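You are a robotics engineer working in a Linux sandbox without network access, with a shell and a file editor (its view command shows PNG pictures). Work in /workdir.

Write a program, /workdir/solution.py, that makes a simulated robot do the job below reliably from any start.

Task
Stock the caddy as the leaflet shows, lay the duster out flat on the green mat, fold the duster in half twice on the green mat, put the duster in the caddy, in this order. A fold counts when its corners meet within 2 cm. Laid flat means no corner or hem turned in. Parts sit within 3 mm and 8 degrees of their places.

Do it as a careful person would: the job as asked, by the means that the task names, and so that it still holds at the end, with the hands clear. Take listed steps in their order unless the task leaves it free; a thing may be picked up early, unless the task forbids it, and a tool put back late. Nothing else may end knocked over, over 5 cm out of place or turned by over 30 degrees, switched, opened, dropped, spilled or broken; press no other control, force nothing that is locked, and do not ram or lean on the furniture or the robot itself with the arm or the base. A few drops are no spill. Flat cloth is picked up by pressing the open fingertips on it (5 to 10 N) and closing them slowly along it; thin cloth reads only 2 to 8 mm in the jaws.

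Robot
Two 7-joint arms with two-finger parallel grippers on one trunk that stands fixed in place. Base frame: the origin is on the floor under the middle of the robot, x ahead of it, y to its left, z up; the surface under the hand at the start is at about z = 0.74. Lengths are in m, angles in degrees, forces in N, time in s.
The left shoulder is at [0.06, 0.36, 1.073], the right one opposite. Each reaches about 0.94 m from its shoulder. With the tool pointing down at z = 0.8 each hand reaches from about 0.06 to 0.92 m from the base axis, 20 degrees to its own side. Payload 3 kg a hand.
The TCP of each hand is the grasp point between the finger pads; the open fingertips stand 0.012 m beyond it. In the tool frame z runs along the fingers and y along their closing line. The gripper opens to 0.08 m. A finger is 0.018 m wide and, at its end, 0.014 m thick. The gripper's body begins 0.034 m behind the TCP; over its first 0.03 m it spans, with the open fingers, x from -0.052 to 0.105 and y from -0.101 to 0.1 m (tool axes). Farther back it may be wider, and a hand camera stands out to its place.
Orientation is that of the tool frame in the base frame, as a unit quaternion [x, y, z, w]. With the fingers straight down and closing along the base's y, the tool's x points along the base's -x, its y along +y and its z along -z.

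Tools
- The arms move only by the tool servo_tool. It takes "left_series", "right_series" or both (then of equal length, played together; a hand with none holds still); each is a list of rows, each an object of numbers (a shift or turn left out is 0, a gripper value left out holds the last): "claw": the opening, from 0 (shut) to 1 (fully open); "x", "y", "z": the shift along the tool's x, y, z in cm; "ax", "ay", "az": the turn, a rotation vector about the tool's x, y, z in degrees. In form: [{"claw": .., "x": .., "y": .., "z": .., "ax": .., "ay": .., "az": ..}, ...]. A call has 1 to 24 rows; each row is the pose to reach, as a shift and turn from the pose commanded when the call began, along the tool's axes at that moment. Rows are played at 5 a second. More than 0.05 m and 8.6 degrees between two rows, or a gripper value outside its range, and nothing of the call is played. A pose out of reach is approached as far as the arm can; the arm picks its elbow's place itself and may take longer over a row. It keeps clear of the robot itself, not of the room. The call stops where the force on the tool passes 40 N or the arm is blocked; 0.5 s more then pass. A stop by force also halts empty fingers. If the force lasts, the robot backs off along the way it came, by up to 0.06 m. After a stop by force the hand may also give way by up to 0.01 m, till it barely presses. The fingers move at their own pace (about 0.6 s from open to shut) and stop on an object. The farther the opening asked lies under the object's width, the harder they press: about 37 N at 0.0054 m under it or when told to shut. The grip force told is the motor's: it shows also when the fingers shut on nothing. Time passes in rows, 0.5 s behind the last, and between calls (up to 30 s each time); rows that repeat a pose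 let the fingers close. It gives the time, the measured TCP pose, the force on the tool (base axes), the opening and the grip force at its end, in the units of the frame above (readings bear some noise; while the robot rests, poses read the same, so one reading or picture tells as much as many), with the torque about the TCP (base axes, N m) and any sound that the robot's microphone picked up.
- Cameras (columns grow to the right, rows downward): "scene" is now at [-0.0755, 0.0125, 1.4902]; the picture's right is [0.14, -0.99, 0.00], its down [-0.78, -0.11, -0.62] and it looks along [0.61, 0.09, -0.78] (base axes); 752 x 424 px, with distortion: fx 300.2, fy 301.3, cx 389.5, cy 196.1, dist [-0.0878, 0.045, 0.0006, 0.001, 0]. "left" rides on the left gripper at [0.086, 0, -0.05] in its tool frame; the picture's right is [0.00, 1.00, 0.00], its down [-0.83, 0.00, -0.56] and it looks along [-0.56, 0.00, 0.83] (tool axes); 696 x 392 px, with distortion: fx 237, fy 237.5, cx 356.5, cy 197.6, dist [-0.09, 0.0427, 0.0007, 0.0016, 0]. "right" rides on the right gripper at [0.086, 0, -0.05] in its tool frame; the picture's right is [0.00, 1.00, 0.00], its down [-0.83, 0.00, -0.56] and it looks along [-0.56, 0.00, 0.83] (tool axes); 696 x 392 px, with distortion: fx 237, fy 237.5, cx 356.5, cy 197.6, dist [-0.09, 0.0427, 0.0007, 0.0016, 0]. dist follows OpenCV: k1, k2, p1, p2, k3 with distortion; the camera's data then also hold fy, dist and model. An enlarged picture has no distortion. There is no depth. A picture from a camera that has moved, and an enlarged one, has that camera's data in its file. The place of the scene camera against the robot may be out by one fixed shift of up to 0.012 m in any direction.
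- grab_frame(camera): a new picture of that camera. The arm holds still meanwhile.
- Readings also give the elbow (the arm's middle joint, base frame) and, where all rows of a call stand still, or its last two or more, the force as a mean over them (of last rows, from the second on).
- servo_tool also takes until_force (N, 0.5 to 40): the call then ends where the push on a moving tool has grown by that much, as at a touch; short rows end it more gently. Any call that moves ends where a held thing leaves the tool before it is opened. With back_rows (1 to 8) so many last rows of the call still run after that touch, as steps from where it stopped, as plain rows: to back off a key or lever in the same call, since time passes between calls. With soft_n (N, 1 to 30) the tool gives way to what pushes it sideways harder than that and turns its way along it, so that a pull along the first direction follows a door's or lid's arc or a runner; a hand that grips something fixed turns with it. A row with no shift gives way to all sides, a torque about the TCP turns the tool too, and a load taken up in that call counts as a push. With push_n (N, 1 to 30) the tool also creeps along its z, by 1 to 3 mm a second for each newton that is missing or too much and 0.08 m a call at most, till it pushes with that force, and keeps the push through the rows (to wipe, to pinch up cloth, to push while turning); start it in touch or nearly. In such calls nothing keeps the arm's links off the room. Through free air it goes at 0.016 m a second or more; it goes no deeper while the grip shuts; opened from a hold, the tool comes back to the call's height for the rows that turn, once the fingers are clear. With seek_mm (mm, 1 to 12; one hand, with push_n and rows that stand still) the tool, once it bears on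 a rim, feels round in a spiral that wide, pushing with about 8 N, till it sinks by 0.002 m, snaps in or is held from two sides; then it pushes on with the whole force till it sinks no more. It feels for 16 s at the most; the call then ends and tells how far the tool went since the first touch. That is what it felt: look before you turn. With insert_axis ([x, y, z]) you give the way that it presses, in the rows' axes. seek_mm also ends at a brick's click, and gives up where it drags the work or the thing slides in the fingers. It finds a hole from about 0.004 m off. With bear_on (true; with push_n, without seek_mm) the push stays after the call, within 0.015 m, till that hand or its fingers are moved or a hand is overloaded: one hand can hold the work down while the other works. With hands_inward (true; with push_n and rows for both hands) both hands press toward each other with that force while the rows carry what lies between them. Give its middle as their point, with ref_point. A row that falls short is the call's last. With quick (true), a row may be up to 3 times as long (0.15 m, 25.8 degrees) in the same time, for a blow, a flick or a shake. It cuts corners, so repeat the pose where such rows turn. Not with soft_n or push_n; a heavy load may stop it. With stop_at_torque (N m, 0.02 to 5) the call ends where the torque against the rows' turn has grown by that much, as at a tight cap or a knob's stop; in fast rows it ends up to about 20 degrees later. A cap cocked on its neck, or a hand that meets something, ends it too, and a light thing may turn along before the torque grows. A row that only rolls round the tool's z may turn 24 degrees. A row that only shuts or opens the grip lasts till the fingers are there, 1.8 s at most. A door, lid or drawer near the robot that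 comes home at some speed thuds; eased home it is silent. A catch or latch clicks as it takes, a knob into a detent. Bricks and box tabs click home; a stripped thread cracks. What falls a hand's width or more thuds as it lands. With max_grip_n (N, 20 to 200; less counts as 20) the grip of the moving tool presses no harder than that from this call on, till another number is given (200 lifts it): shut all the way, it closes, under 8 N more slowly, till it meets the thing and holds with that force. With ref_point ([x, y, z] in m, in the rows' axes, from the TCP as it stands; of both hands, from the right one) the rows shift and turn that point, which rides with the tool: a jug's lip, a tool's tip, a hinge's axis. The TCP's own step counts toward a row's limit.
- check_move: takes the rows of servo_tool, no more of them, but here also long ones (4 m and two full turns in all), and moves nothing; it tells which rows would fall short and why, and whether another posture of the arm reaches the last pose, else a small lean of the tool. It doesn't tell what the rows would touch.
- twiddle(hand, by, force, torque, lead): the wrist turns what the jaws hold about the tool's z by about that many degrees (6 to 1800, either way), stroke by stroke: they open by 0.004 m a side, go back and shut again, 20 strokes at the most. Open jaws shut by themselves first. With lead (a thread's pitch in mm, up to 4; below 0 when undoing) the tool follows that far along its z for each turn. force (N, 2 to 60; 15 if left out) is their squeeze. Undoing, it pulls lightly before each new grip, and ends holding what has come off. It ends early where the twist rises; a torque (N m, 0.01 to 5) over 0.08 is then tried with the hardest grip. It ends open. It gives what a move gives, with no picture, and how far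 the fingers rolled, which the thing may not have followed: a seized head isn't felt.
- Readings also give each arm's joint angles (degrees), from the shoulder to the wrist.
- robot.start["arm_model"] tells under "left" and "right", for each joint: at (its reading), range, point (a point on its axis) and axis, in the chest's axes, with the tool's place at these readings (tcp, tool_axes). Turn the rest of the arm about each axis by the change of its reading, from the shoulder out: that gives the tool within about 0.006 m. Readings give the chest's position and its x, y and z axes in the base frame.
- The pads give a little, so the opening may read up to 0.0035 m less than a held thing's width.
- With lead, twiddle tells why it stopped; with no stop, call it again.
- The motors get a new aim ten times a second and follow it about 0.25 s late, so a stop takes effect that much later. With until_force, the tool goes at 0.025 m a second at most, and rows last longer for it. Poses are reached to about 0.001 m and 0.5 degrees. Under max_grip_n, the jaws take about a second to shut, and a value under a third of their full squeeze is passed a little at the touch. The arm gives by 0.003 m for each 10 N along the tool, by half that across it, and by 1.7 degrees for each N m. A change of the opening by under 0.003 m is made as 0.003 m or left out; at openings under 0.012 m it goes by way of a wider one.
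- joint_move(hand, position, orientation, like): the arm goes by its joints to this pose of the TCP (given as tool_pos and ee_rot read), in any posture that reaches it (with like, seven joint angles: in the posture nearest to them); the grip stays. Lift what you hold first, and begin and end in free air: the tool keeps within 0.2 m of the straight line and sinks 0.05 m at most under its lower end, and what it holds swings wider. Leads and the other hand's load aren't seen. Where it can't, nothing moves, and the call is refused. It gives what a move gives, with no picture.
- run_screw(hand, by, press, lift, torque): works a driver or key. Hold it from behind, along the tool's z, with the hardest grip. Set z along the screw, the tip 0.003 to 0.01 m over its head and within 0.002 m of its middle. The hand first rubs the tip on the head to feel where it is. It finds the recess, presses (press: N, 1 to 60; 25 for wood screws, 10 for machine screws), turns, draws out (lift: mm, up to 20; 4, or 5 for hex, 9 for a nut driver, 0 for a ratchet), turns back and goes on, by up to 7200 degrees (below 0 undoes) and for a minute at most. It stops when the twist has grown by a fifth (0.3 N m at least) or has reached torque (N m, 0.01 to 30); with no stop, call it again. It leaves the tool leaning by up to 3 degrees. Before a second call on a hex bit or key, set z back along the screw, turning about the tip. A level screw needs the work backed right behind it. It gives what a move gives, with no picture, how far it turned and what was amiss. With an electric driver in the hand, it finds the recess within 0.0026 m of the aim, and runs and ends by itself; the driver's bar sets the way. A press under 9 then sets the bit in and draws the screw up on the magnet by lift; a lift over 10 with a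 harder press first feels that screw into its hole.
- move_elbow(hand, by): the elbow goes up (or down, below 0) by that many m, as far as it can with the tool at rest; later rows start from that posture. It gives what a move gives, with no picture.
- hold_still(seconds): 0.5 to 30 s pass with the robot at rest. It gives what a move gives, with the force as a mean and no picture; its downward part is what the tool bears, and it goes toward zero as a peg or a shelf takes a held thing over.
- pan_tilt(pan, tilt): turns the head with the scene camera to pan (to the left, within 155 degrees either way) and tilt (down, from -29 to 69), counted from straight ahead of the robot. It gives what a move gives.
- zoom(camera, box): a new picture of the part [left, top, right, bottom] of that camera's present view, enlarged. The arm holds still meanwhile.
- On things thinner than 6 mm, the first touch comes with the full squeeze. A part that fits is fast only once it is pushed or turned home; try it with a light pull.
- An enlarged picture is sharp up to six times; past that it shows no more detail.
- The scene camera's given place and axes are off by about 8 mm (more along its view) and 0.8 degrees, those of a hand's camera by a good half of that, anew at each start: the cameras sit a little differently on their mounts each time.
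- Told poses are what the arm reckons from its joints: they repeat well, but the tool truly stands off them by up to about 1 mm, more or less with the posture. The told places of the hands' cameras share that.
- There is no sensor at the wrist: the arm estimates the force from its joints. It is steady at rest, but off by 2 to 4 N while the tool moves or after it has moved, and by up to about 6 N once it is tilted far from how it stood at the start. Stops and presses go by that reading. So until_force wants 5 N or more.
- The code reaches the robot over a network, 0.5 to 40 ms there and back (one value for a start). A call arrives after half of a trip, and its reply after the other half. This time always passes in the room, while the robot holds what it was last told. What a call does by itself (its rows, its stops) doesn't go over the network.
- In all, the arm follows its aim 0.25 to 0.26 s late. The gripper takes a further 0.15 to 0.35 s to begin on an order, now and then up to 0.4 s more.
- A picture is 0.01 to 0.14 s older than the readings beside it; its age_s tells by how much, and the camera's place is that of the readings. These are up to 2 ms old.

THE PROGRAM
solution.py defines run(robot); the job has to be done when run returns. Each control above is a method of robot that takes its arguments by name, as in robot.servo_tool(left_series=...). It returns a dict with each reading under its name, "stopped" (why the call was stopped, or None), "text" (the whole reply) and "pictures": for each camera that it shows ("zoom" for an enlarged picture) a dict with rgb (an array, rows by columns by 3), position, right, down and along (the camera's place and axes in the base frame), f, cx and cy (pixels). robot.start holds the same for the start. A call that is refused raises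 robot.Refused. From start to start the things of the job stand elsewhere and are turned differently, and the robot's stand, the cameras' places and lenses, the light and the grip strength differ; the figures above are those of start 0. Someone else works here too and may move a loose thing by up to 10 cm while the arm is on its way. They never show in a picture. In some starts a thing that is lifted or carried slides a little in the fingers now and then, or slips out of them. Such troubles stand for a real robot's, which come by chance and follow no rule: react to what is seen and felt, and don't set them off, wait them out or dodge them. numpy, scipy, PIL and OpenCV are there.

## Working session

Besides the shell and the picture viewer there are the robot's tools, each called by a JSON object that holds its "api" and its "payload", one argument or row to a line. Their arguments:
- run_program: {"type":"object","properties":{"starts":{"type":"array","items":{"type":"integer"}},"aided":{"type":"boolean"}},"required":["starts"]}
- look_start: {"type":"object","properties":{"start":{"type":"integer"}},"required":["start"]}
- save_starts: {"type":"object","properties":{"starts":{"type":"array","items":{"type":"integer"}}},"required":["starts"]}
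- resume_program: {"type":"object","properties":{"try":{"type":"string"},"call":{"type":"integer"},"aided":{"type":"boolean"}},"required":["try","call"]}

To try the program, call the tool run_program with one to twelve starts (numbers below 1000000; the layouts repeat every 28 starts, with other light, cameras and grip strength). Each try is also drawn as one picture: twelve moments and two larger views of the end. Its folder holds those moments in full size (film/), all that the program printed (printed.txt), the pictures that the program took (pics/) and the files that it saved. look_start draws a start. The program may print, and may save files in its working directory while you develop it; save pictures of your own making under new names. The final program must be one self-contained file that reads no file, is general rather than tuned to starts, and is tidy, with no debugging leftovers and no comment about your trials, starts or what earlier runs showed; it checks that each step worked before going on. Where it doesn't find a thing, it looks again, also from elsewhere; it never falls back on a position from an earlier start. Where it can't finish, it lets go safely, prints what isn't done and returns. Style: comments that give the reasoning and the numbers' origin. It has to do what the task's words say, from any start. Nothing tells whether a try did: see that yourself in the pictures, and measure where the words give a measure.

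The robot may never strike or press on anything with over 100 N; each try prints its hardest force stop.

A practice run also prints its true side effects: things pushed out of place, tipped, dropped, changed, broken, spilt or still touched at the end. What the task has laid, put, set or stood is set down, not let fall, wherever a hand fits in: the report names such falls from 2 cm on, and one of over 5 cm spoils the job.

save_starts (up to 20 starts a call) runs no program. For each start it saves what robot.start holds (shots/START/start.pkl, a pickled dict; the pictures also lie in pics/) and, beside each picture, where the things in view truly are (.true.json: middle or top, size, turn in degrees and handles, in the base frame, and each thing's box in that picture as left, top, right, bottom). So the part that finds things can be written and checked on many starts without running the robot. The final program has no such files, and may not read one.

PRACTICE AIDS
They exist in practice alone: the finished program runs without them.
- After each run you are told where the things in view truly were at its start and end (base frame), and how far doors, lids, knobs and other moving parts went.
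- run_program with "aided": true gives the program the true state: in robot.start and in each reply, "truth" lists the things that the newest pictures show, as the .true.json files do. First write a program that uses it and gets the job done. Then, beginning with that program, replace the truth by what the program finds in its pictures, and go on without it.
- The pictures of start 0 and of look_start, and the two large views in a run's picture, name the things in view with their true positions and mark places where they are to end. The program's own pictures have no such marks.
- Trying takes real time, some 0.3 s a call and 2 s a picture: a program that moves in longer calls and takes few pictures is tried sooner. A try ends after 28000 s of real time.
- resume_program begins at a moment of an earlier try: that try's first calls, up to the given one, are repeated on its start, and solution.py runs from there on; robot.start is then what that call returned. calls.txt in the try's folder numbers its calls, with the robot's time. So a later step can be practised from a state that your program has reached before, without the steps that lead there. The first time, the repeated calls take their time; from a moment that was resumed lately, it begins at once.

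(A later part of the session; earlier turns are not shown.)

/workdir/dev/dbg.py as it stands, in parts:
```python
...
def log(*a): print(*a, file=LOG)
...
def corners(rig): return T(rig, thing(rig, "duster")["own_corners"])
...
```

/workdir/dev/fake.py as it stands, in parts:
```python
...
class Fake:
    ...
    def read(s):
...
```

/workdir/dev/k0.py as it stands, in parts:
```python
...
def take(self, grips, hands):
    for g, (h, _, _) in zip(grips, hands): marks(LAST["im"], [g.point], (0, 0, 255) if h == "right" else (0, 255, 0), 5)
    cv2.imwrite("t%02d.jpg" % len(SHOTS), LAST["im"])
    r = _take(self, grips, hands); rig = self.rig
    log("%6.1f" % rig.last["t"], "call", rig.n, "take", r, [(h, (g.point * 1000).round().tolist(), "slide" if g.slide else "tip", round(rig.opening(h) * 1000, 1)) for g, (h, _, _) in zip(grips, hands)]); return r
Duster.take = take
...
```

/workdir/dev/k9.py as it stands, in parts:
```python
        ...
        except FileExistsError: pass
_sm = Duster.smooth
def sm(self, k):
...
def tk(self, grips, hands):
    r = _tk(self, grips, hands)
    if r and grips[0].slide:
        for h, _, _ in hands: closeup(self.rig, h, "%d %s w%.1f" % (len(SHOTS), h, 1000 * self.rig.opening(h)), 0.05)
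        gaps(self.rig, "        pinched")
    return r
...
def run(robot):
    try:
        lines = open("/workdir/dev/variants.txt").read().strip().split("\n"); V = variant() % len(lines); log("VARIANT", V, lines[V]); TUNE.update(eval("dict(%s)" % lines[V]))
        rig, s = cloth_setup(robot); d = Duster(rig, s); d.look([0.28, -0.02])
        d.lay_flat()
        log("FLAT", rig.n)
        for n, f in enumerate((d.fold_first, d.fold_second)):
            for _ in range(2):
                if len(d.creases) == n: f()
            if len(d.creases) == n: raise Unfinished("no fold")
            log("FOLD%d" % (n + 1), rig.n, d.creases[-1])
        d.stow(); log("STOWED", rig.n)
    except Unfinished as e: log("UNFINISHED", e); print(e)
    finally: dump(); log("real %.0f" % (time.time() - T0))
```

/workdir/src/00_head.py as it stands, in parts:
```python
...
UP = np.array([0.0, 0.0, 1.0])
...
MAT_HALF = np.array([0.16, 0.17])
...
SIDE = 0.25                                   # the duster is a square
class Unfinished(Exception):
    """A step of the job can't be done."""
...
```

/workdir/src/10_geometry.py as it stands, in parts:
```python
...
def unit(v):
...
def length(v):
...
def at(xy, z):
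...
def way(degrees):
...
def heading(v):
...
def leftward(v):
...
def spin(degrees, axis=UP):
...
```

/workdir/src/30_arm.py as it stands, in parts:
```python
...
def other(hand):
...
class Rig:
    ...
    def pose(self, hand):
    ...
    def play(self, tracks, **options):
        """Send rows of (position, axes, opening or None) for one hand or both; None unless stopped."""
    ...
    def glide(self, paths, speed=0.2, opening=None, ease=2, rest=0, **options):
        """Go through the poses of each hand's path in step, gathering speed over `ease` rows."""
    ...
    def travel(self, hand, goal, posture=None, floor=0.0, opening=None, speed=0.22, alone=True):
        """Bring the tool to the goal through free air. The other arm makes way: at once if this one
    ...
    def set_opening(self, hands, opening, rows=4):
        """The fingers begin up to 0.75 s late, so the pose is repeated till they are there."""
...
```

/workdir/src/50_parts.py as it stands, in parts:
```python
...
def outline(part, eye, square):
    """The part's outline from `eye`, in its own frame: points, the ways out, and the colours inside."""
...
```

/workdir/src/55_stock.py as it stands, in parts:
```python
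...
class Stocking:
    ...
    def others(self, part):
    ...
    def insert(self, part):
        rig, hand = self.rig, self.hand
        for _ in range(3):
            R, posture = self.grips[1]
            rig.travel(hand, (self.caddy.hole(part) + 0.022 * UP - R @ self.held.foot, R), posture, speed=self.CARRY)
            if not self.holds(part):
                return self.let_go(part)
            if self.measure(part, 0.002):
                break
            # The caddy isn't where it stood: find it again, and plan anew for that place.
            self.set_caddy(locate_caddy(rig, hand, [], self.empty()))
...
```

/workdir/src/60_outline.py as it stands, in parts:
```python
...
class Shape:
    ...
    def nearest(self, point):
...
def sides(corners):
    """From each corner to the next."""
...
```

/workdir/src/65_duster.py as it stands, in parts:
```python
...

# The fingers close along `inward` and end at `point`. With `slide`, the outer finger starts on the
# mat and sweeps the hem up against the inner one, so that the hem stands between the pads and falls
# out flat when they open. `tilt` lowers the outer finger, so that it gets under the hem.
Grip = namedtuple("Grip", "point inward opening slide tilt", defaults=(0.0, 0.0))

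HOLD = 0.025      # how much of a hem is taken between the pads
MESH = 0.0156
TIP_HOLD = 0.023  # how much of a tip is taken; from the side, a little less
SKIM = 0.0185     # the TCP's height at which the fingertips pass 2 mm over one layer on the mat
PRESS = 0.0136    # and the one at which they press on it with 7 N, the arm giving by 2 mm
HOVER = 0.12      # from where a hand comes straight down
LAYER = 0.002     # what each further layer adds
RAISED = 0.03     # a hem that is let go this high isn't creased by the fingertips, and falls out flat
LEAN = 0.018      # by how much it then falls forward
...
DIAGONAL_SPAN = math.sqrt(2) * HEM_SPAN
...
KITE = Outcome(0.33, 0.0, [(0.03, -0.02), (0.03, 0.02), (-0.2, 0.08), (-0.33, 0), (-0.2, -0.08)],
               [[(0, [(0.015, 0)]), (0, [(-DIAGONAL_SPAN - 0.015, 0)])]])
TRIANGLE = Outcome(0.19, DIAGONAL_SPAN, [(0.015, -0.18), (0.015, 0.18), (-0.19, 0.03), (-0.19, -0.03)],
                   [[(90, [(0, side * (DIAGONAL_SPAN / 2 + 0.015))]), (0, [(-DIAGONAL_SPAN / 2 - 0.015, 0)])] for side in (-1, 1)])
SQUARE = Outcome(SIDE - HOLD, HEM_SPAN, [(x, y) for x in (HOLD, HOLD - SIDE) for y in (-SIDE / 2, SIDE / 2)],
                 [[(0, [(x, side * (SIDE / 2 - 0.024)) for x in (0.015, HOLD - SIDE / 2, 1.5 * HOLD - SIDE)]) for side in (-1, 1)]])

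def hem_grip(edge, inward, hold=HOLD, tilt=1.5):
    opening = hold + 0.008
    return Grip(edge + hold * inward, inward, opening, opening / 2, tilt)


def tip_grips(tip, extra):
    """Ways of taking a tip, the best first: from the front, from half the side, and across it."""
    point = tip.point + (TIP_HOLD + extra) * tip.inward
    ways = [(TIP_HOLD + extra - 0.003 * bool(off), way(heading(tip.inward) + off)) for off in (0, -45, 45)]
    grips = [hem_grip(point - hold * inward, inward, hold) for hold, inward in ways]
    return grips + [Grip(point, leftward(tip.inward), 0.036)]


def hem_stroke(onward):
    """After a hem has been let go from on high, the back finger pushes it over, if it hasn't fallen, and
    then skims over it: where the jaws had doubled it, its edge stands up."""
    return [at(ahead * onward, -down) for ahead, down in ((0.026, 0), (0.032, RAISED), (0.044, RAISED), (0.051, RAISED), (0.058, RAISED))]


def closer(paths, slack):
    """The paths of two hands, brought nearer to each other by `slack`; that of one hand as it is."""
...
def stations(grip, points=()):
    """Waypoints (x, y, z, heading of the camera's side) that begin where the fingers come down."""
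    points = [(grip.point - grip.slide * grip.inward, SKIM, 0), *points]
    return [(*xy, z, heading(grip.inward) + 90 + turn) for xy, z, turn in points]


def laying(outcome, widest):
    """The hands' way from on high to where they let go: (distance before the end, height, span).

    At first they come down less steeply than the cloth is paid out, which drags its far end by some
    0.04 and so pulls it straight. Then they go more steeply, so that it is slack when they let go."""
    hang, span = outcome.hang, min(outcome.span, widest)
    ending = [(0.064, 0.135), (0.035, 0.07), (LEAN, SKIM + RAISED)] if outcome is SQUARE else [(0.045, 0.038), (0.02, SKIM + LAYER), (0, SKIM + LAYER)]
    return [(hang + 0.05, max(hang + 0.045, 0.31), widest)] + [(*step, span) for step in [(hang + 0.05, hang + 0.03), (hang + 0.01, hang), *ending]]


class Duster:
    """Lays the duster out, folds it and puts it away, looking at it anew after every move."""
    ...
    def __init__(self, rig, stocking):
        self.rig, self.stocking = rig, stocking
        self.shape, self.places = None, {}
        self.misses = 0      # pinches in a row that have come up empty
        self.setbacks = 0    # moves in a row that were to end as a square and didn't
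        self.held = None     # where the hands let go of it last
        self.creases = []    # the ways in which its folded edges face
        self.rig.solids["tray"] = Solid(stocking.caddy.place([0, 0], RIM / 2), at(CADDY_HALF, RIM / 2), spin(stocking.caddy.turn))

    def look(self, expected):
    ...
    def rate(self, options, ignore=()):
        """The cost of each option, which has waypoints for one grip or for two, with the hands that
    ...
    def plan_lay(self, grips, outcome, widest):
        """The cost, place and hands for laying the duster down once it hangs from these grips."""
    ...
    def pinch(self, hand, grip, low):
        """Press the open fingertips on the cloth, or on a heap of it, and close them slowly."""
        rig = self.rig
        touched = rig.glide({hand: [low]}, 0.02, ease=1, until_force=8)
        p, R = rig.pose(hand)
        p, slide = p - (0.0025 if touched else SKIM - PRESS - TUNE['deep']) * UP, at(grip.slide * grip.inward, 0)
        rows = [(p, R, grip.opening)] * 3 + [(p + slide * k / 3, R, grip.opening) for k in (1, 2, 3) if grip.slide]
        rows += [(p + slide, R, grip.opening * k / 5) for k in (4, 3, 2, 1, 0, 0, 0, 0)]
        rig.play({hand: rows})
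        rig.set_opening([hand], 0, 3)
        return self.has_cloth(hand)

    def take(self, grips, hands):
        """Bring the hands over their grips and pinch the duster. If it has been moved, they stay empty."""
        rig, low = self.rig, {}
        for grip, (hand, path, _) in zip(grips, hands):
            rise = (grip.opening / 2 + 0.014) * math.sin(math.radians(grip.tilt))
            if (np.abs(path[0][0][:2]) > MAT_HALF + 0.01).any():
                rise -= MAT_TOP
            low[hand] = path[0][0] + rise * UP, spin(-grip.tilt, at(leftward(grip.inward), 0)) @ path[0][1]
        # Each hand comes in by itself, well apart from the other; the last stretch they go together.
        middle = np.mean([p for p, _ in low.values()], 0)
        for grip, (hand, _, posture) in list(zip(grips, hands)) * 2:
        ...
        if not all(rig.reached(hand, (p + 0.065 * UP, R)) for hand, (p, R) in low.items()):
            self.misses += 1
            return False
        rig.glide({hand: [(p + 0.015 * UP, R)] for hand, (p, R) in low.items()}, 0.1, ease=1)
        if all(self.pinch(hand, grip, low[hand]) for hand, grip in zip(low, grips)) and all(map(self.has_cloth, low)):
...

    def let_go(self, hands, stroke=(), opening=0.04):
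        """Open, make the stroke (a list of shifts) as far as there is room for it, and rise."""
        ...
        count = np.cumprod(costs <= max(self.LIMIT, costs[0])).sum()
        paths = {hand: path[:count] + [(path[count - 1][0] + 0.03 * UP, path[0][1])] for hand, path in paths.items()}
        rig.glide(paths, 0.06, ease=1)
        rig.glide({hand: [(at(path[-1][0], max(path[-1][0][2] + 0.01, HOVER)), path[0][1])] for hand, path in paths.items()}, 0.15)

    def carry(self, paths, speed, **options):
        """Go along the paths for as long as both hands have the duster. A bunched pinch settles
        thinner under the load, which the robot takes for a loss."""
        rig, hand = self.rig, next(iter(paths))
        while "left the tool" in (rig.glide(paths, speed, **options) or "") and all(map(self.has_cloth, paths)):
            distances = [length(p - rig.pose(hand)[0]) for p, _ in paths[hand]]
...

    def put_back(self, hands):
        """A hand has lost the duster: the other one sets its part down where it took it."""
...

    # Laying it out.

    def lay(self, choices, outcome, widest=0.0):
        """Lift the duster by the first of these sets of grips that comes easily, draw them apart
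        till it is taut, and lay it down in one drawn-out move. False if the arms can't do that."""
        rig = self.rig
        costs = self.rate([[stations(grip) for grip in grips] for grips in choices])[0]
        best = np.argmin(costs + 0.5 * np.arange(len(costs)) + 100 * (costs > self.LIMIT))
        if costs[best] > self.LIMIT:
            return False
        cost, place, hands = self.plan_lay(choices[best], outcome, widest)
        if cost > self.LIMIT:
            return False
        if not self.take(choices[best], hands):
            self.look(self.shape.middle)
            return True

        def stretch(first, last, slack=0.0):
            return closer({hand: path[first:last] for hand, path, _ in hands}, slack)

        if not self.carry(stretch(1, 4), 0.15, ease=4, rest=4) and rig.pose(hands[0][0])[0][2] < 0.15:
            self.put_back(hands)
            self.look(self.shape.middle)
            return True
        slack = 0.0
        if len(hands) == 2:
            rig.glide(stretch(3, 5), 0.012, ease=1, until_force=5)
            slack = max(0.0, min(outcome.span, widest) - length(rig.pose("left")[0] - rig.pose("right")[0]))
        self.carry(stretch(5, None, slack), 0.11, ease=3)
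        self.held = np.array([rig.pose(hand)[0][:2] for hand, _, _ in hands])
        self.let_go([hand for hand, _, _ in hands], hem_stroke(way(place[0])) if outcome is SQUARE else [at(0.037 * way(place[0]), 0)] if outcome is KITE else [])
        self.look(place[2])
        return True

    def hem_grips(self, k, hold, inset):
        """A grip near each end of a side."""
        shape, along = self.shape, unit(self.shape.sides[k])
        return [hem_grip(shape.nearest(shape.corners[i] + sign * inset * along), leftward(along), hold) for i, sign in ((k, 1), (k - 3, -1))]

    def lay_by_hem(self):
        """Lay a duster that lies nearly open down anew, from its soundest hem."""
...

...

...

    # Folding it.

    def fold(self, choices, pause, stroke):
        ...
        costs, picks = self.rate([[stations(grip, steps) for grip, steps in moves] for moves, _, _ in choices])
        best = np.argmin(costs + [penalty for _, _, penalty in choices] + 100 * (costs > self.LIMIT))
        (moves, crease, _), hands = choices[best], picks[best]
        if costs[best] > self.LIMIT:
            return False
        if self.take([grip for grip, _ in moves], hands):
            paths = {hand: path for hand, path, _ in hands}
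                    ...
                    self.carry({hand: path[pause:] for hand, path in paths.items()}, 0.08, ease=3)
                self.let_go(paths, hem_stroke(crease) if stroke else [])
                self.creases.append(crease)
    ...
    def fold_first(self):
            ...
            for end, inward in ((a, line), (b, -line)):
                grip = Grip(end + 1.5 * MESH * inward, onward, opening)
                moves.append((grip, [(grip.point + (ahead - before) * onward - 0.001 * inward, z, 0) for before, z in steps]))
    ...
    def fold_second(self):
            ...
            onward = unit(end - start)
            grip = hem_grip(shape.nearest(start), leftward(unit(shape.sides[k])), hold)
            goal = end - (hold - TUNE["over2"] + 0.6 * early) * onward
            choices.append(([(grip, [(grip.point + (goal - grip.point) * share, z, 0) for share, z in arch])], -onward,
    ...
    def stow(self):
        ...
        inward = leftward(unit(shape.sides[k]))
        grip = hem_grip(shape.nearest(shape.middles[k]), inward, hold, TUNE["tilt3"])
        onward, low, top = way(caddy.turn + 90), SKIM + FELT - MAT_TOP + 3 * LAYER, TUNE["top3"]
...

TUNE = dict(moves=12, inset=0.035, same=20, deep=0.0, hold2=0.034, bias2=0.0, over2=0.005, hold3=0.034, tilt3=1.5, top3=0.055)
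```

```bash
cd /workdir; cp -r src src_bak_070; python3 - <<'E'
import re
p='src/65_duster.py'; s=open(p).read()
def rep(a,b,n=1):
    global s
    assert s.count(a)>=1,a
    s=s.replace(a,b) if n==0 else s.replace(a,b,n)
rep('''# The fingers close along `inward` and end at `point`. With `slide`, the outer finger starts on the
# mat and sweeps the hem up against the inner one, so that the hem stands between the pads and falls
# out flat when they open. `tilt` lowers the outer finger, so that it gets under the hem.
Grip = namedtuple("Grip", "point inward opening slide tilt", defaults=(0.0, 0.0))
''','''# The fingers close along `inward` and end at `point`. If both start on the cloth, they pinch up a
# ridge of its top layer. To take an edge of so many `layers`, the outer finger starts on the mat and
# sweeps the edge up against the inner one: it then stands between the pads and falls out flat later.
Grip = namedtuple("Grip", "point inward opening layers", defaults=(0,))
''')
rep('''MESH = 0.0156
''','')
rep('''LAYER = 0.002     # what each further layer adds
''','''LAYER = 0.002     # what each further layer adds, and 0.0012 when it is pressed
''')
rep('''def hem_grip(edge, inward, hold=HOLD, tilt=1.5):
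    opening = hold + 0.008
    return Grip(edge + hold * inward, inward, opening, opening / 2, tilt)
''','''def hem_grip(edge, inward, hold=HOLD, layers=1):
    return Grip(edge + hold * inward, inward, hold + 0.008, layers)


def landing(grip):
    """Where the hand comes down, and the tilt with which a finger on the mat and one on the cloth press alike."""
    return grip.point - bool(grip.layers) * grip.opening / 2 * grip.inward, math.degrees(0.0012 * grip.layers / (grip.opening + 0.014))
''')
rep('''def tip_grips(tip, extra):
    """Ways of taking a tip, the best first: from the front, from half the side, and across it."""
    point = tip.point + (TIP_HOLD + extra) * tip.inward
''','''def tip_grips(tip, extra, stacked):
    """Ways of taking a tip, the best first: from the front, from half the side, and across it.
    Of corners that are stacked, a ridge takes the top one alone."""
    point = tip.point + (TIP_HOLD + extra) * tip.inward
    if stacked:
        return [Grip(point + 0.004 * tip.inward, way(heading(tip.inward) + off), 0.03) for off in (0, -30, 30, 90)]
''')
rep('''def hem_stroke(onward):
    """After a hem has been let go from on high, the back finger pushes it over, if it hasn't fallen, and
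    then skims over it: where the jaws had doubled it, its edge stands up."""
    return [at(ahead * onward, -down) for ahead, down in ((0.026, 0), (0.032, RAISED), (0.044, RAISED), (0.051, RAISED), (0.058, RAISED))]
''','''def hem_stroke(onward, lean):
    """After a hem has been let go from on high, the back finger pushes it over, if it hasn't fallen, and
    then skims over it: where the jaws had doubled it, its edge stands up."""
    return [at((lean + ahead) * onward, -down) for ahead, down in ((0.008, 0), (0.014, RAISED), (0.026, RAISED), (0.033, RAISED), (0.04, RAISED))]
''')
rep('''    points = [(grip.point - grip.slide * grip.inward, SKIM, 0), *points]
''','''    points = [(landing(grip)[0], SKIM, 0), *points]
''')
rep('''ending = [(0.064, 0.135), (0.035, 0.07), (LEAN, SKIM + RAISED)] if''','''ending = [(0.064, 0.135), (TUNE["lean"] + 0.02, 0.07), (TUNE["lean"], SKIM + RAISED)] if''')
rep('''        self.held = None     # where the hands let go of it last
''','''        self.held = None     # where the hands let go of it last
        self.outcome = None  # and how it was to lie then
''')
rep('''        p, slide = p - (0.0025 if touched else SKIM - PRESS - TUNE['deep']) * UP, at(grip.slide * grip.inward, 0)
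        rows = [(p, R, grip.opening)] * 3 + [(p + slide * k / 3, R, grip.opening) for k in (1, 2, 3) if grip.slide]
        rows += [(p + slide, R, grip.opening * k / 5) for k in (4, 3, 2, 1, 0, 0, 0, 0)]
        rig.play({hand: rows})
''','''        p = p - (0.0025 if touched else SKIM - PRESS) * UP
        slide = at(grip.point - landing(grip)[0], 0)
        if grip.layers > TUNE["sync"]:
            # The inner finger stays where it is, or it would drag the top layer off the others. The
            # jaws follow their rows about one row later than the arm does.
            slide = R[:, 1] * (R[:, 1] @ slide)
            shares = [(0, 0)] * 2 + [(max(k - 1, 0) / 11, min(k, 11) / 11) for k in range(13)] + [(1, 1)] * 3
        else:
            shares = [(0, 0)] * 3 + [(k / 3, 0) for k in (1, 2, 3) if grip.layers] + [(1, min(k, 5) / 5) for k in range(1, 9)]
        rig.play({hand: [(p + slid * slide, R, (1 - shut) * grip.opening) for slid, shut in shares]})
''')
rep('''            rise = (grip.opening / 2 + 0.014) * math.sin(math.radians(grip.tilt))
''','''            tilt = landing(grip)[1]
            rise = (grip.opening / 2 + 0.014) * math.sin(math.radians(tilt))
''')
rep("spin(-grip.tilt, at(","spin(-tilt, at(")
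rep('''            self.misses += 1
            return False
        rig.glide({hand: [(p + 0.015''','''            self.misses += 2
            return False
        rig.glide({hand: [(p + 0.015''')
rep('''        rig = self.rig
        rig.set_opening(hands, opening)
        paths = {hand: [(p + shift, R) for shift in (np.zeros(3), *stroke)] for hand in hands for p, R in [rig.pose(hand)]}
''','''        rig = self.rig
        paths = {hand: [(p + shift, R) for shift in (np.zeros(3), *stroke)] for hand in hands for p, R in [rig.pose(hand)]}
''')
rep('''        paths = {hand: path[:count] + [(path[count - 1][0] + 0.03 * UP, path[0][1])] for hand, path in paths.items()}
        rig.glide(paths, 0.06, ease=1)
''','''        paths = {hand: path[:count] + [(path[count - 1][0] + 0.03 * UP, path[0][1])] for hand, path in paths.items()}
        if count > 2 and TUNE["narrow"]:
            # The back finger keeps behind the hem till that has left the jaws, so it can't fall back.
            rig.set_opening(hands, 0.013)
            rig.glide({hand: path[1:2] for hand, path in paths.items()}, 0.06, ease=1)
            paths = {hand: path[1:] for hand, path in paths.items()}
        rig.set_opening(hands, opening)
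        rig.glide(paths, 0.06, ease=1)
''')
a=s.index("    # Laying it out.\n"); b=s.index("    # Folding it.\n")
s=s[:a]+'''    # Laying it out.

    def hem_moves(self):
        """A duster that lies nearly open is laid down anew from a hem, the soundest first."""
        shape = self.shape
        doubts = np.abs(shape.lengths - SIDE) + shape.shortfalls + np.roll(shape.shortfalls, -1)
        if self.held is not None:
            doubts -= 0.3 * np.linalg.norm(shape.middles - self.held.mean(0), axis=1)
        hold = HOLD + 0.003 * (self.misses % 2)
        for k, inset in itertools.product(np.argsort(doubts), (0.035, 0.024)):
            along = unit(shape.sides[k])
            edges = shape.nearest(shape.corners[k] + inset * along), shape.nearest(shape.corners[k - 3] - inset * along)
            yield [[hem_grip(edge, leftward(along), hold) for edge in edges]], SQUARE, SIDE - 2 * inset + 0.006

    def tip_moves(self):
        """However the duster is held, its lowest point is a corner, and that is laid down first. Hung
        from a corner it lies down as a kite; drawn taut between the kite's ends, as a triangle; and drawn
        taut between the triangle's apex and one of its ends, which are the ends of a hem, as a square."""
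        tips, extra = self.shape.tips(self.held), 0.006 * (self.misses % 2)
        moves = [(0.1 * (0.5 + tip.chance) + (self.setbacks % 3 == 2), [tip], KITE) for tip in tips]
        for a, b in itertools.combinations([] if self.creases else tips, 2):
            apart = length(a.point - b.point)
            if apart > SIDE + 0.015:
                moves.append((0.25 * (a.chance * b.chance + max(a.chance, b.chance)), [a, b], TRIANGLE))
            elif apart > 0.16 and self.outcome is not KITE:
                moves.append((a.chance * b.chance * min(1, (apart / 0.21) ** 2), [a, b], SQUARE))
        for _, chosen, outcome in sorted(moves, key=lambda move: -move[0]):
            # A triangle's apex may have two corners on each other. That shows when a square has failed.
            doubt = self.outcome is TRIANGLE and outcome is SQUARE and self.setbacks > 0
            grips = [tip_grips(tip, extra, self.creases or doubt and np.linalg.norm(self.held - tip.point, axis=1).min() > 0.08) for tip in chosen]
            ways = sorted(itertools.product(range(4), repeat=len(chosen)), key=sum)
            yield [[options[i] for options, i in zip(grips, picked)] for picked in ways], outcome, 0.0 if outcome is KITE else DIAGONAL_SPAN + 0.015

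    def feasible(self, moves):
        """Those of the moves that the arms can make, each with the first of its grips that come easily."""
        for choices, outcome, widest in moves:
            costs = self.rate([[stations(grip) for grip in grips] for grips in choices])[0]
            best = np.argmin(costs + 0.5 * np.arange(len(costs)) + 100 * (costs > self.LIMIT))
            if costs[best] <= self.LIMIT:
                cost, place, hands = self.plan_lay(choices[best], outcome, widest)
                if cost <= self.LIMIT:
                    yield choices[best], hands, place, outcome, widest

    def spread(self):
        """One move towards laying the duster flat; after every two misses, the next best one."""
        moves = itertools.chain(self.hem_moves() if self.shape.area > 0.75 * SIDE ** 2 else [], self.tip_moves())
        plans = list(itertools.islice(self.feasible(moves), self.misses // 2 + 1))
        if not plans:
            raise Unfinished("the duster lies out of reach")
        self.look(self.lay(*plans[self.misses // 2 % len(plans)]))

    def lay(self, grips, hands, place, outcome, widest):
        """Lift the duster, draw the hands apart till it is taut, and lay it down in one drawn-out
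        move. Returns where it should lie."""
        rig, onward = self.rig, way(place[0])
        if not self.take(grips, hands):
            return self.shape.middle

        def stretch(first, last, slack=0.0):
            return closer({hand: path[first:last] for hand, path, _ in hands}, slack)

        if not self.carry(stretch(1, 4), 0.15, ease=4, rest=4) and rig.pose(hands[0][0])[0][2] < 0.15:
            self.put_back(hands)
            return self.shape.middle
        slack = 0.0
        if len(hands) == 2:
            rig.glide(stretch(3, 5), 0.012, ease=1, until_force=5)
            slack = max(0.0, min(outcome.span, widest) - length(rig.pose("left")[0] - rig.pose("right")[0]))
        self.carry(stretch(5, None, slack), 0.11, ease=3)
        self.held, self.outcome, self.creases = np.array([rig.pose(hand)[0][:2] for hand, _, _ in hands]), outcome, []
        self.setbacks += outcome is SQUARE or self.setbacks % 3 == 2
        self.let_go([hand for hand, _, _ in hands], hem_stroke(onward, TUNE["lean"]) if outcome is SQUARE else [at(0.037 * onward, 0)] if outcome is KITE else [])
        return place[2]

    # Mending it where it lies.

    def reach(self, points, sides, opening):
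        """Take the fingers along these (xy, z), their camera towards the first of the sides that
        comes easily. Returns the hand, or None if neither can."""
        rig, points = self.rig, [(points[0][0], SKIM + 0.08), (points[0][0], SKIM + 0.012), *points]
        costs, picks = self.rate([[[(*xy, z, side) for xy, z in points]] for side in sides])
        best = np.argmin(costs + 0.3 * np.arange(len(costs)))
        (hand, path, posture), = picks[best]
        if costs[best] > self.LIMIT or not rig.travel(hand, path[0], posture, opening=opening):
            return None
        rig.glide({hand: path[1:2]}, 0.15)
        rig.glide({hand: path[2:]}, 0.04, ease=1)
        return hand

    def leave(self, hand):
        if hand:
            p, R = self.rig.pose(hand)
            self.rig.glide({hand: [(at(p, SKIM + 0.08), R)]}, 0.12)

    def smooth(self):
        """Stroke outwards, just over the cloth, wherever a hem or a corner may lie turned in on top."""
        shape, low = self.shape, SKIM - 0.0005
        for k in np.flatnonzero(shape.lengths < SIDE - 0.003):
            along, missing = unit(shape.sides[k]), SIDE + 0.005 - shape.lengths[k]
            for corner, outward in ((shape.corners[k], -along), (shape.corners[k - 3], along)):
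                edge = corner + 0.05 * leftward(along)
                ends = [(edge - (missing + 0.02) * outward, low), (edge + (missing + 0.01) * outward, low)]
                self.leave(self.reach(ends, heading(outward) + np.array([0, 25, -25]), 0.06))
        for k in np.flatnonzero(shape.shortfalls > 0.009):
            corner, outward = shape.corners[k], unit(shape.corners[k] - shape.middle)
            ends = [(corner - (2 * shape.shortfalls[k] + 0.03) * outward, low), (corner + 0.008 * outward, low)]
            self.leave(self.reach(ends, heading(outward) + np.array([90, 60, 120, 30, 150, 0]), 0.002))

    def draw_onto_mat(self):
        """Press on the side that is to lead and draw the duster till it lies well within the mat."""
        shape, limit = self.shape, MAT_HALF - 0.008
        shift = np.maximum(0, -limit - shape.outline.min(0)) - np.maximum(0, shape.outline.max(0) - limit)
        start = shape.middle + 0.1 * unit(shift)
        self.leave(self.reach([(start, SKIM), (start, PRESS), (start + shift, PRESS)], heading(shift) + np.array([0, 25, -25]), 0.07))

    def crimp(self, k):
        """Pinched corners stay curled, and pressing alone doesn't take that out. So the outer finger
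        strokes the corner down and holds its tip, and a low ridge bends it the other way. Corners that
        curl down end up facing each other in the folds, and so lie close together."""
        rig, corner, outward, opening = self.rig, self.shape.corners[k], unit(self.shape.corners[k] - self.shape.middle), 0.036
        spot = corner - (0.005 + opening / 2) * outward
        hand = self.reach([(spot - 0.025 * outward, SKIM), (spot, SKIM), (spot, PRESS)], heading(outward) + np.array([90, 70, 110]), opening)
        if hand:
            for each in (opening - TUNE["crimp"], opening):
                rig.set_opening([hand], each, 6)
        self.leave(hand)

    def flaws(self):
        """By how many times its allowance the worst of the flaws is out.

        With its thickness, the flat duster shows 5 mm larger than it is, and so 4 % in area. A hem that
        stands on edge takes 10 mm or more off that. A corner that only curls up stays within 9 mm of where
        the hems meet; one that is turned in doesn't."""
        shape = self.shape
        return max((1.04 - shape.area / SIDE ** 2) / 0.035, (SIDE + 0.005 - shape.lengths.min()) / 0.011, shape.shortfalls.max() / 0.009)

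    def overhang(self):
        return (np.abs(self.shape.outline) - MAT_HALF).max()

    def mend(self):
        """Smooth the duster for as long as that helps, and draw it onto the mat. True if it lies flat there."""
        before = np.inf
        while self.shape.area > 0.84 * SIDE ** 2 and 1 < self.flaws() < 0.85 * before:
            before = self.flaws()
            self.smooth()
            self.look(self.shape.middle)
        for _ in range(2):
            if self.flaws() <= 1 and self.overhang() > 0 and (np.ptp(self.shape.outline, axis=0) < 2 * MAT_HALF - 0.006).all():
                self.draw_onto_mat()
                self.look(self.shape.middle)
        return self.flaws() <= 1 and self.overhang() <= 0

    def lay_flat(self):
        for _ in range(TUNE["moves"]):
            if self.shape.area > 0.75 * SIDE ** 2:
                self.setbacks = 0
            if not self.misses and self.mend():
                if not TUNE["crimp"]:
                    return
                for k in range(4):
                    self.crimp(k)
                self.look(self.shape.middle)
                if self.mend():
                    return
            self.spread()
        raise Unfinished("the duster won't lie flat")

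'''+s[b:]
rep('''        best = np.argmin(costs + [penalty for _, _, penalty in choices] + 100 * (costs > self.LIMIT))
        (moves, crease, _), hands = choices[best], picks[best]
        if costs[best] > self.LIMIT:
            return False
''','''        order = [i for i in np.argsort(costs + [penalty for _, _, penalty in choices]) if costs[i] <= self.LIMIT]
        if not order:
            return False
        best = order[self.misses // 2 % len(order)]
        (moves, crease, _), hands = choices[best], picks[best]
''')
rep("hem_stroke(crease) if stroke","hem_stroke(crease, LEAN) if stroke")
rep("end + 1.5 * MESH * inward","end + 0.0234 * inward")
rep("leftward(unit(shape.sides[k])), hold)\n            goal","leftward(unit(shape.sides[k])), hold, 2)\n            goal")
rep('''inward, hold, TUNE["tilt3"])''','''inward, hold, 4)''')
s=s[:s.index("TUNE = dict(")]+'TUNE = dict(moves=14, same=20, hold2=0.034, bias2=0.0, over2=0.005, hold3=0.034, top3=0.055, lean=0.01, narrow=1, sync=1, crimp=0.024)\n'
open(p,'w').write(s)

p='dev/k0.py'; s=open(p).read()
rep('''"slide" if g.slide else "tip"''','''"slide" if g.layers else "tip"''')
open(p,'w').write(s)
p='dev/k9.py'; s=open(p).read()
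a=s.index("_sm = Duster.smooth"); b=s.index("_tk =")
s=s[:a]+'''def noted(name):
    f = getattr(Duster, name)
    def g(self, *a):
        log("        " + name, *a); return f(self, *a)
    setattr(Duster, name, g)
for name in ("smooth", "crimp", "draw_onto_mat"): noted(name)
_reach = Duster.reach
def reach_(self, *a):
    r = _reach(self, *a)
    if r is None: log("        no reach")
    return r
Duster.reach = reach_
'''+s[b:]
rep("if r and grips[0].slide:","if r and grips[0].layers > 1:")
rep("for _ in range(2):","for _ in range(3):")
open(p,'w').write(s)
E
cat dev/sum.py; cat dev/t20.py
```

```text
import sys,glob,re
# one line per op
for f in sorted(glob.glob('/workdir/runs/%s_start*/log.txt'%sys.argv[1]),key=lambda f:int(re.search(r'start(\d+)',f)[1])):
    out=[]; op=''
    for l in open(f):
        if m:=re.search(r'plan \d span.* (KITE|TRI|SQUARE)',l): op=m[1][0]
        if 'plan fold' in l: op='F'
        if m:=re.search(r'take (True|False) (.*)',l): op+=('' if m[1]=='True' else '-miss')+('j' if any(e[3]>5 for e in eval(m[2])) else '')
        if 'smooth' in l: op='sm'
        if m:=re.search(r'LOOK area (\S+).*sides \[(.*?)\] short \[(.*?)\]',l):
            a=float(m[1]); out.append('%s %.2f'%(op,a)+(' L%d s%s'%(min(map(float,m[2].split())),','.join(x[:-1] for x in m[3].split())) if a>0.9 else '')); op=''
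        if m:=re.search(r'truth open (\S+)',l): out[-1]+=' (%s)'%m[1][1:] if float(m[1])>0.85 else ''
        if re.match('FLAT|FOLD|IRON|STOW|UNF',l): out.append(l.split()[0])
    print(re.search(r'start(\d+)',f)[1],':',' | '.join(out))
exec(open('/workdir/dev/t21.py').read().split("if __name__")[0])
LEAF={0:(.278,-2),2:(.236,-5),8:(.222,-3),7:(.264,-1),14:(.266,0),15:(.28,-3),23:(.262,-1),4:(.276,-1),22:(.236,-3),19:(.23,4),1:(.238,3),3:(.248,0)}
def poly(P):
    P=np.array(P,float); return Shape(np.concatenate([np.linspace(P[i-1],P[i],int(length(P[i]-P[i-1])*1000),endpoint=False) for i in range(len(P))]),True,None)
def setup2(n):
    F,rig,s=setup(n); x,t=LEAF[n]; axes=spin(t)@spin(20,[0,1,0])
    rig.solids['leaflet']=Solid([x,0.29,0]+axes@[0.03,0,0.142],[0.03,0.24,0.145],axes); return F,rig,s
S.closeup=lambda *a: None; S.gaps=lambda *a: None
for n in map(int,sys.argv[1:]):
    F,rig,s=setup2(n); d=Duster(rig,s)
    d.look=lambda e: None; d.unmoved=lambda *a: True; d.has_cloth=lambda h: True
    _c=d.plan_lay; LAST=[None]; rig.n=0; os.chdir('/tmp')
    if hasattr(S,'LAST'): S.LAST.update(im=np.zeros((300,300,3),np.uint8),K=np.random.rand(4,3))
    def ch(g,o,sp):
        t=time.time(); r=_c(g,o,sp); LAST[0]=r[1] or LAST[0]
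        print('   plan',o.hang,'cost %.1f'%r[0],r[1] and (r[1][0],r[1][2].round(3).tolist(),round(float(r[1][3]),1)),[(h,(path[0][0][:2]*1000).round().tolist(),round(heading(path[0][1][:,0])),(path[-1][0][:2]*1000).round().tolist()) for h,path,q in r[2] or []],'%.1fs'%(time.time()-t)); return r
    d.plan_lay=ch; print(n)
    _f=d.fold
    def pf(choices,*a):
        costs = d.rate([[stations(grip, steps) for grip, steps in moves] for moves, _, _ in choices])[0]
        print("   fold", [(c[1].round(1).tolist(), round(float(k), 1), round(float(c[2]), 1)) for c, k in zip(choices, costs)]); return _f(choices,*a)
    d.fold=pf
    def put(P): P=np.array(P)@np.array([way(LAST[0][0]),way(LAST[0][0]+90)])+LAST[0][1]; d.shape=poly(P)
    def half():
        C=d.shape.corners; f=-d.creases[-1]; d.shape=poly(C+np.maximum(0,(d.shape.middle-C)@f)[:,None]*f-(SIDE/4*f if len(d.creases)==1 else 0))
    try:
        SQ=np.array(SQUARE.outline)[[0,1,3,2]]
        d.shape=poly([[.2,-.02],[.25,-.1],[.38,-.08],[.33,.04]]); d.spread()
        put([(0.023, 0), (-0.1,0.03),(-0.25, 0.07), (-0.325, 0), (-0.26, -0.06)]); d.spread()
        put([(0,-.175),(0,.175),(-.175,0)]); d.spread()
        put(SQ); print('  sq',d.lies_open()); d.fold_first()
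        half(); d.fold_second(); half(); _r=d.rate; d.rate=lambda *a:(lambda r:(print('   stow',r[0].round(1)),r)[1])(_r(*a)); d.stow(); print('  t',F.t,F.short[:5])
    except (Unfinished,IndexError) as e: print(repr(e),F.short[-6:],rig.pose("right")[0],rig.pose("left")[0])
```

```bash
cd /workdir; sed -i 's/and outcome is SQUARE and self.setbacks > 0$/and outcome is SQUARE and self.setbacks % 6 > 0/' src/65_duster.py
sed -i "s/        if 'smooth' in l: op='sm'/        if 'smooth' in l: op='sm'\n        if 'crimp' in l and 'VARIANT' not in l: op='cr'\n        if 'draw_onto' in l: op='dr'\n        if 'no reach' in l: op+='!'/" dev/sum.py
sed -i "s/put(SQ); print('  sq',d.lies_open()); d.fold_first()/put(SQ); _re=d.reach; d.reach=lambda *a:(lambda r:(print('   reach',r,end=''),r)[1])(_re(*a)); [d.crimp(k) for k in range(4)]; keep=d.shape; d.shape=poly((keep.corners-keep.middle)*0.95+keep.middle+[0.03,0.02]); d.smooth(); d.draw_onto_mat(); d.shape=keep; print('  sq',d.flaws()); d.fold_first()/" dev/t20.py
./mk.sh; python3 dev/t20.py 4 23 2 0 14 7 2>&1 | grep -v "plan\|fold" | cut -c1-400
```

```text
UNDEFINED top side
UNDEFINED top x
UNDEFINED top y
built 2034 lines; NO run
4
   reach left   reach right   reach right   reach right   reach left   reach right   reach right   reach right   reach right   reach left   reach None   reach right   reach left  sq 1.1436712820141421
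   stow [2.2]
  t 394.199999999989 [(289.7, 'right', 0.008), (289.9, 'right', 0.018), (290.1, 'right', 0.026), (290.3, 'right', 0.029)]
23
   reach left   reach left   reach left   reach right   reach left   reach left   reach left   reach left   reach left   reach right   reach left   reach left   reach left  sq 1.1436713122102575
   stow [2.1]
  t 413.59999999998814 [(128.7, 'left', 0.005), (128.9, 'left', 0.016), (129.1, 'left', 0.025), (129.8, 'left', 0.009), (130.0, 'left', 0.027)]
2
   reach left   reach None   reach right   reach right   reach left   reach left   reach left   reach left   reach None   reach right   reach left   reach left   reach left  sq 1.1436721353708068
   stow [2.3]
  t 401.5999999999886 []
0
   reach left   reach left   reach right   reach left   reach left   reach left   reach left   reach right   reach right   reach right   reach None   reach left   reach left  sq 1.143671277489295
   stow [2.3]
  t 414.09999999998814 []
14
   reach left   reach left   reach left   reach right   reach left   reach left   reach left   reach None   reach left   reach left   reach left   reach left   reach left  sq 1.1436712991136544
   stow [2.3]
  t 362.89999999999065 []
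7
   reach left   reach left   reach right   reach left   reach left   reach left   reach left   reach right   reach right   reach right   reach None   reach left   reach left  sq 1.143671277489295
   stow [2.3]
  t 408.2999999999884 []
```

```bash
cd /workdir; python3 - <<'E'
p='src/65_duster.py'; s=open(p).read()
def rep(a,b,n=1):
    global s
    assert s.count(a)>=1,a
    s=s.replace(a,b,n)
rep('''    def reach(self, points, sides, opening):
        """Take the fingers along these (xy, z), their camera towards the first of the sides that
        comes easily. Returns the hand, or None if neither can."""
        rig, points = self.rig, [(points[0][0], SKIM + 0.08), (points[0][0], SKIM + 0.012), *points]
        costs, picks = self.rate([[[(*xy, z, side) for xy, z in points]] for side in sides])
''','''    def reach(self, points, closings, opening, back=0.0):
        """Take the hand along these (xy, z), or `back` behind them on its closing line, with the first
        of the closing lines that comes easily. Returns the hand, or None if neither can."""
        rig, points = self.rig, [(points[0][0], SKIM + 0.08), (points[0][0], SKIM + 0.012), *points]
        costs, picks = self.rate([[[(*(xy - back * way(line)), z, line + 90) for xy, z in points]] for line in closings])
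''')
rep("heading(outward) + np.array([0, 25, -25]), 0.06)","heading(outward) + np.array([90, 65, 115, 40, 140]), 0.06)")
rep("np.array([90, 60, 120, 30, 150, 0]), 0.002)","np.array([0, 30, -30, 60, -60, 90]), 0.002)")
rep("heading(shift) + np.array([0, 25, -25]), 0.07)","heading(shift) + np.array([90, 65, 115, 40, 140]), 0.07)")
rep('''        spot = corner - (0.005 + opening / 2) * outward
        hand = self.reach([(spot - 0.025 * outward, SKIM), (spot, SKIM), (spot, PRESS)], heading(outward) + np.array([90, 70, 110]), opening)
''','''        tip = corner - 0.005 * outward
        points = [(tip - 0.025 * outward, SKIM), (tip, SKIM), (tip, PRESS)]
        hand = self.reach(points, heading(outward) + np.array([0, 20, -20, 40, -40]), opening, opening / 2)
''')
open(p,'w').write(s)
E
./mk.sh; python3 dev/t20.py 2 0 2>&1 | grep -v "plan\|fold" | cut -c1-400;  echo "moves=14" > dev/variants.txt; rm -rf ctr/*; ./mk.sh dev/dbg.py dev/k0.py dev/kc.py dev/k9.py
```

```text
UNDEFINED top side
UNDEFINED top x
UNDEFINED top y
built 2035 lines; NO run
2
   reach left   reach left   reach left   reach right   reach left   reach left   reach left   reach left   reach None   reach right   reach left   reach left   reach left  sq 1.1436721353708068
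   stow [2.3]
  t 412.8999999999881 []
0
   reach left   reach left   reach right   reach left   reach left   reach left   reach left   reach right   reach right   reach right   reach None   reach left   reach left  sq 1.143671277489295
   stow [2.3]
  t 409.4999999999884 []
UNDEFINED top side
UNDEFINED top x
UNDEFINED top y
built 2211 lines; run
```

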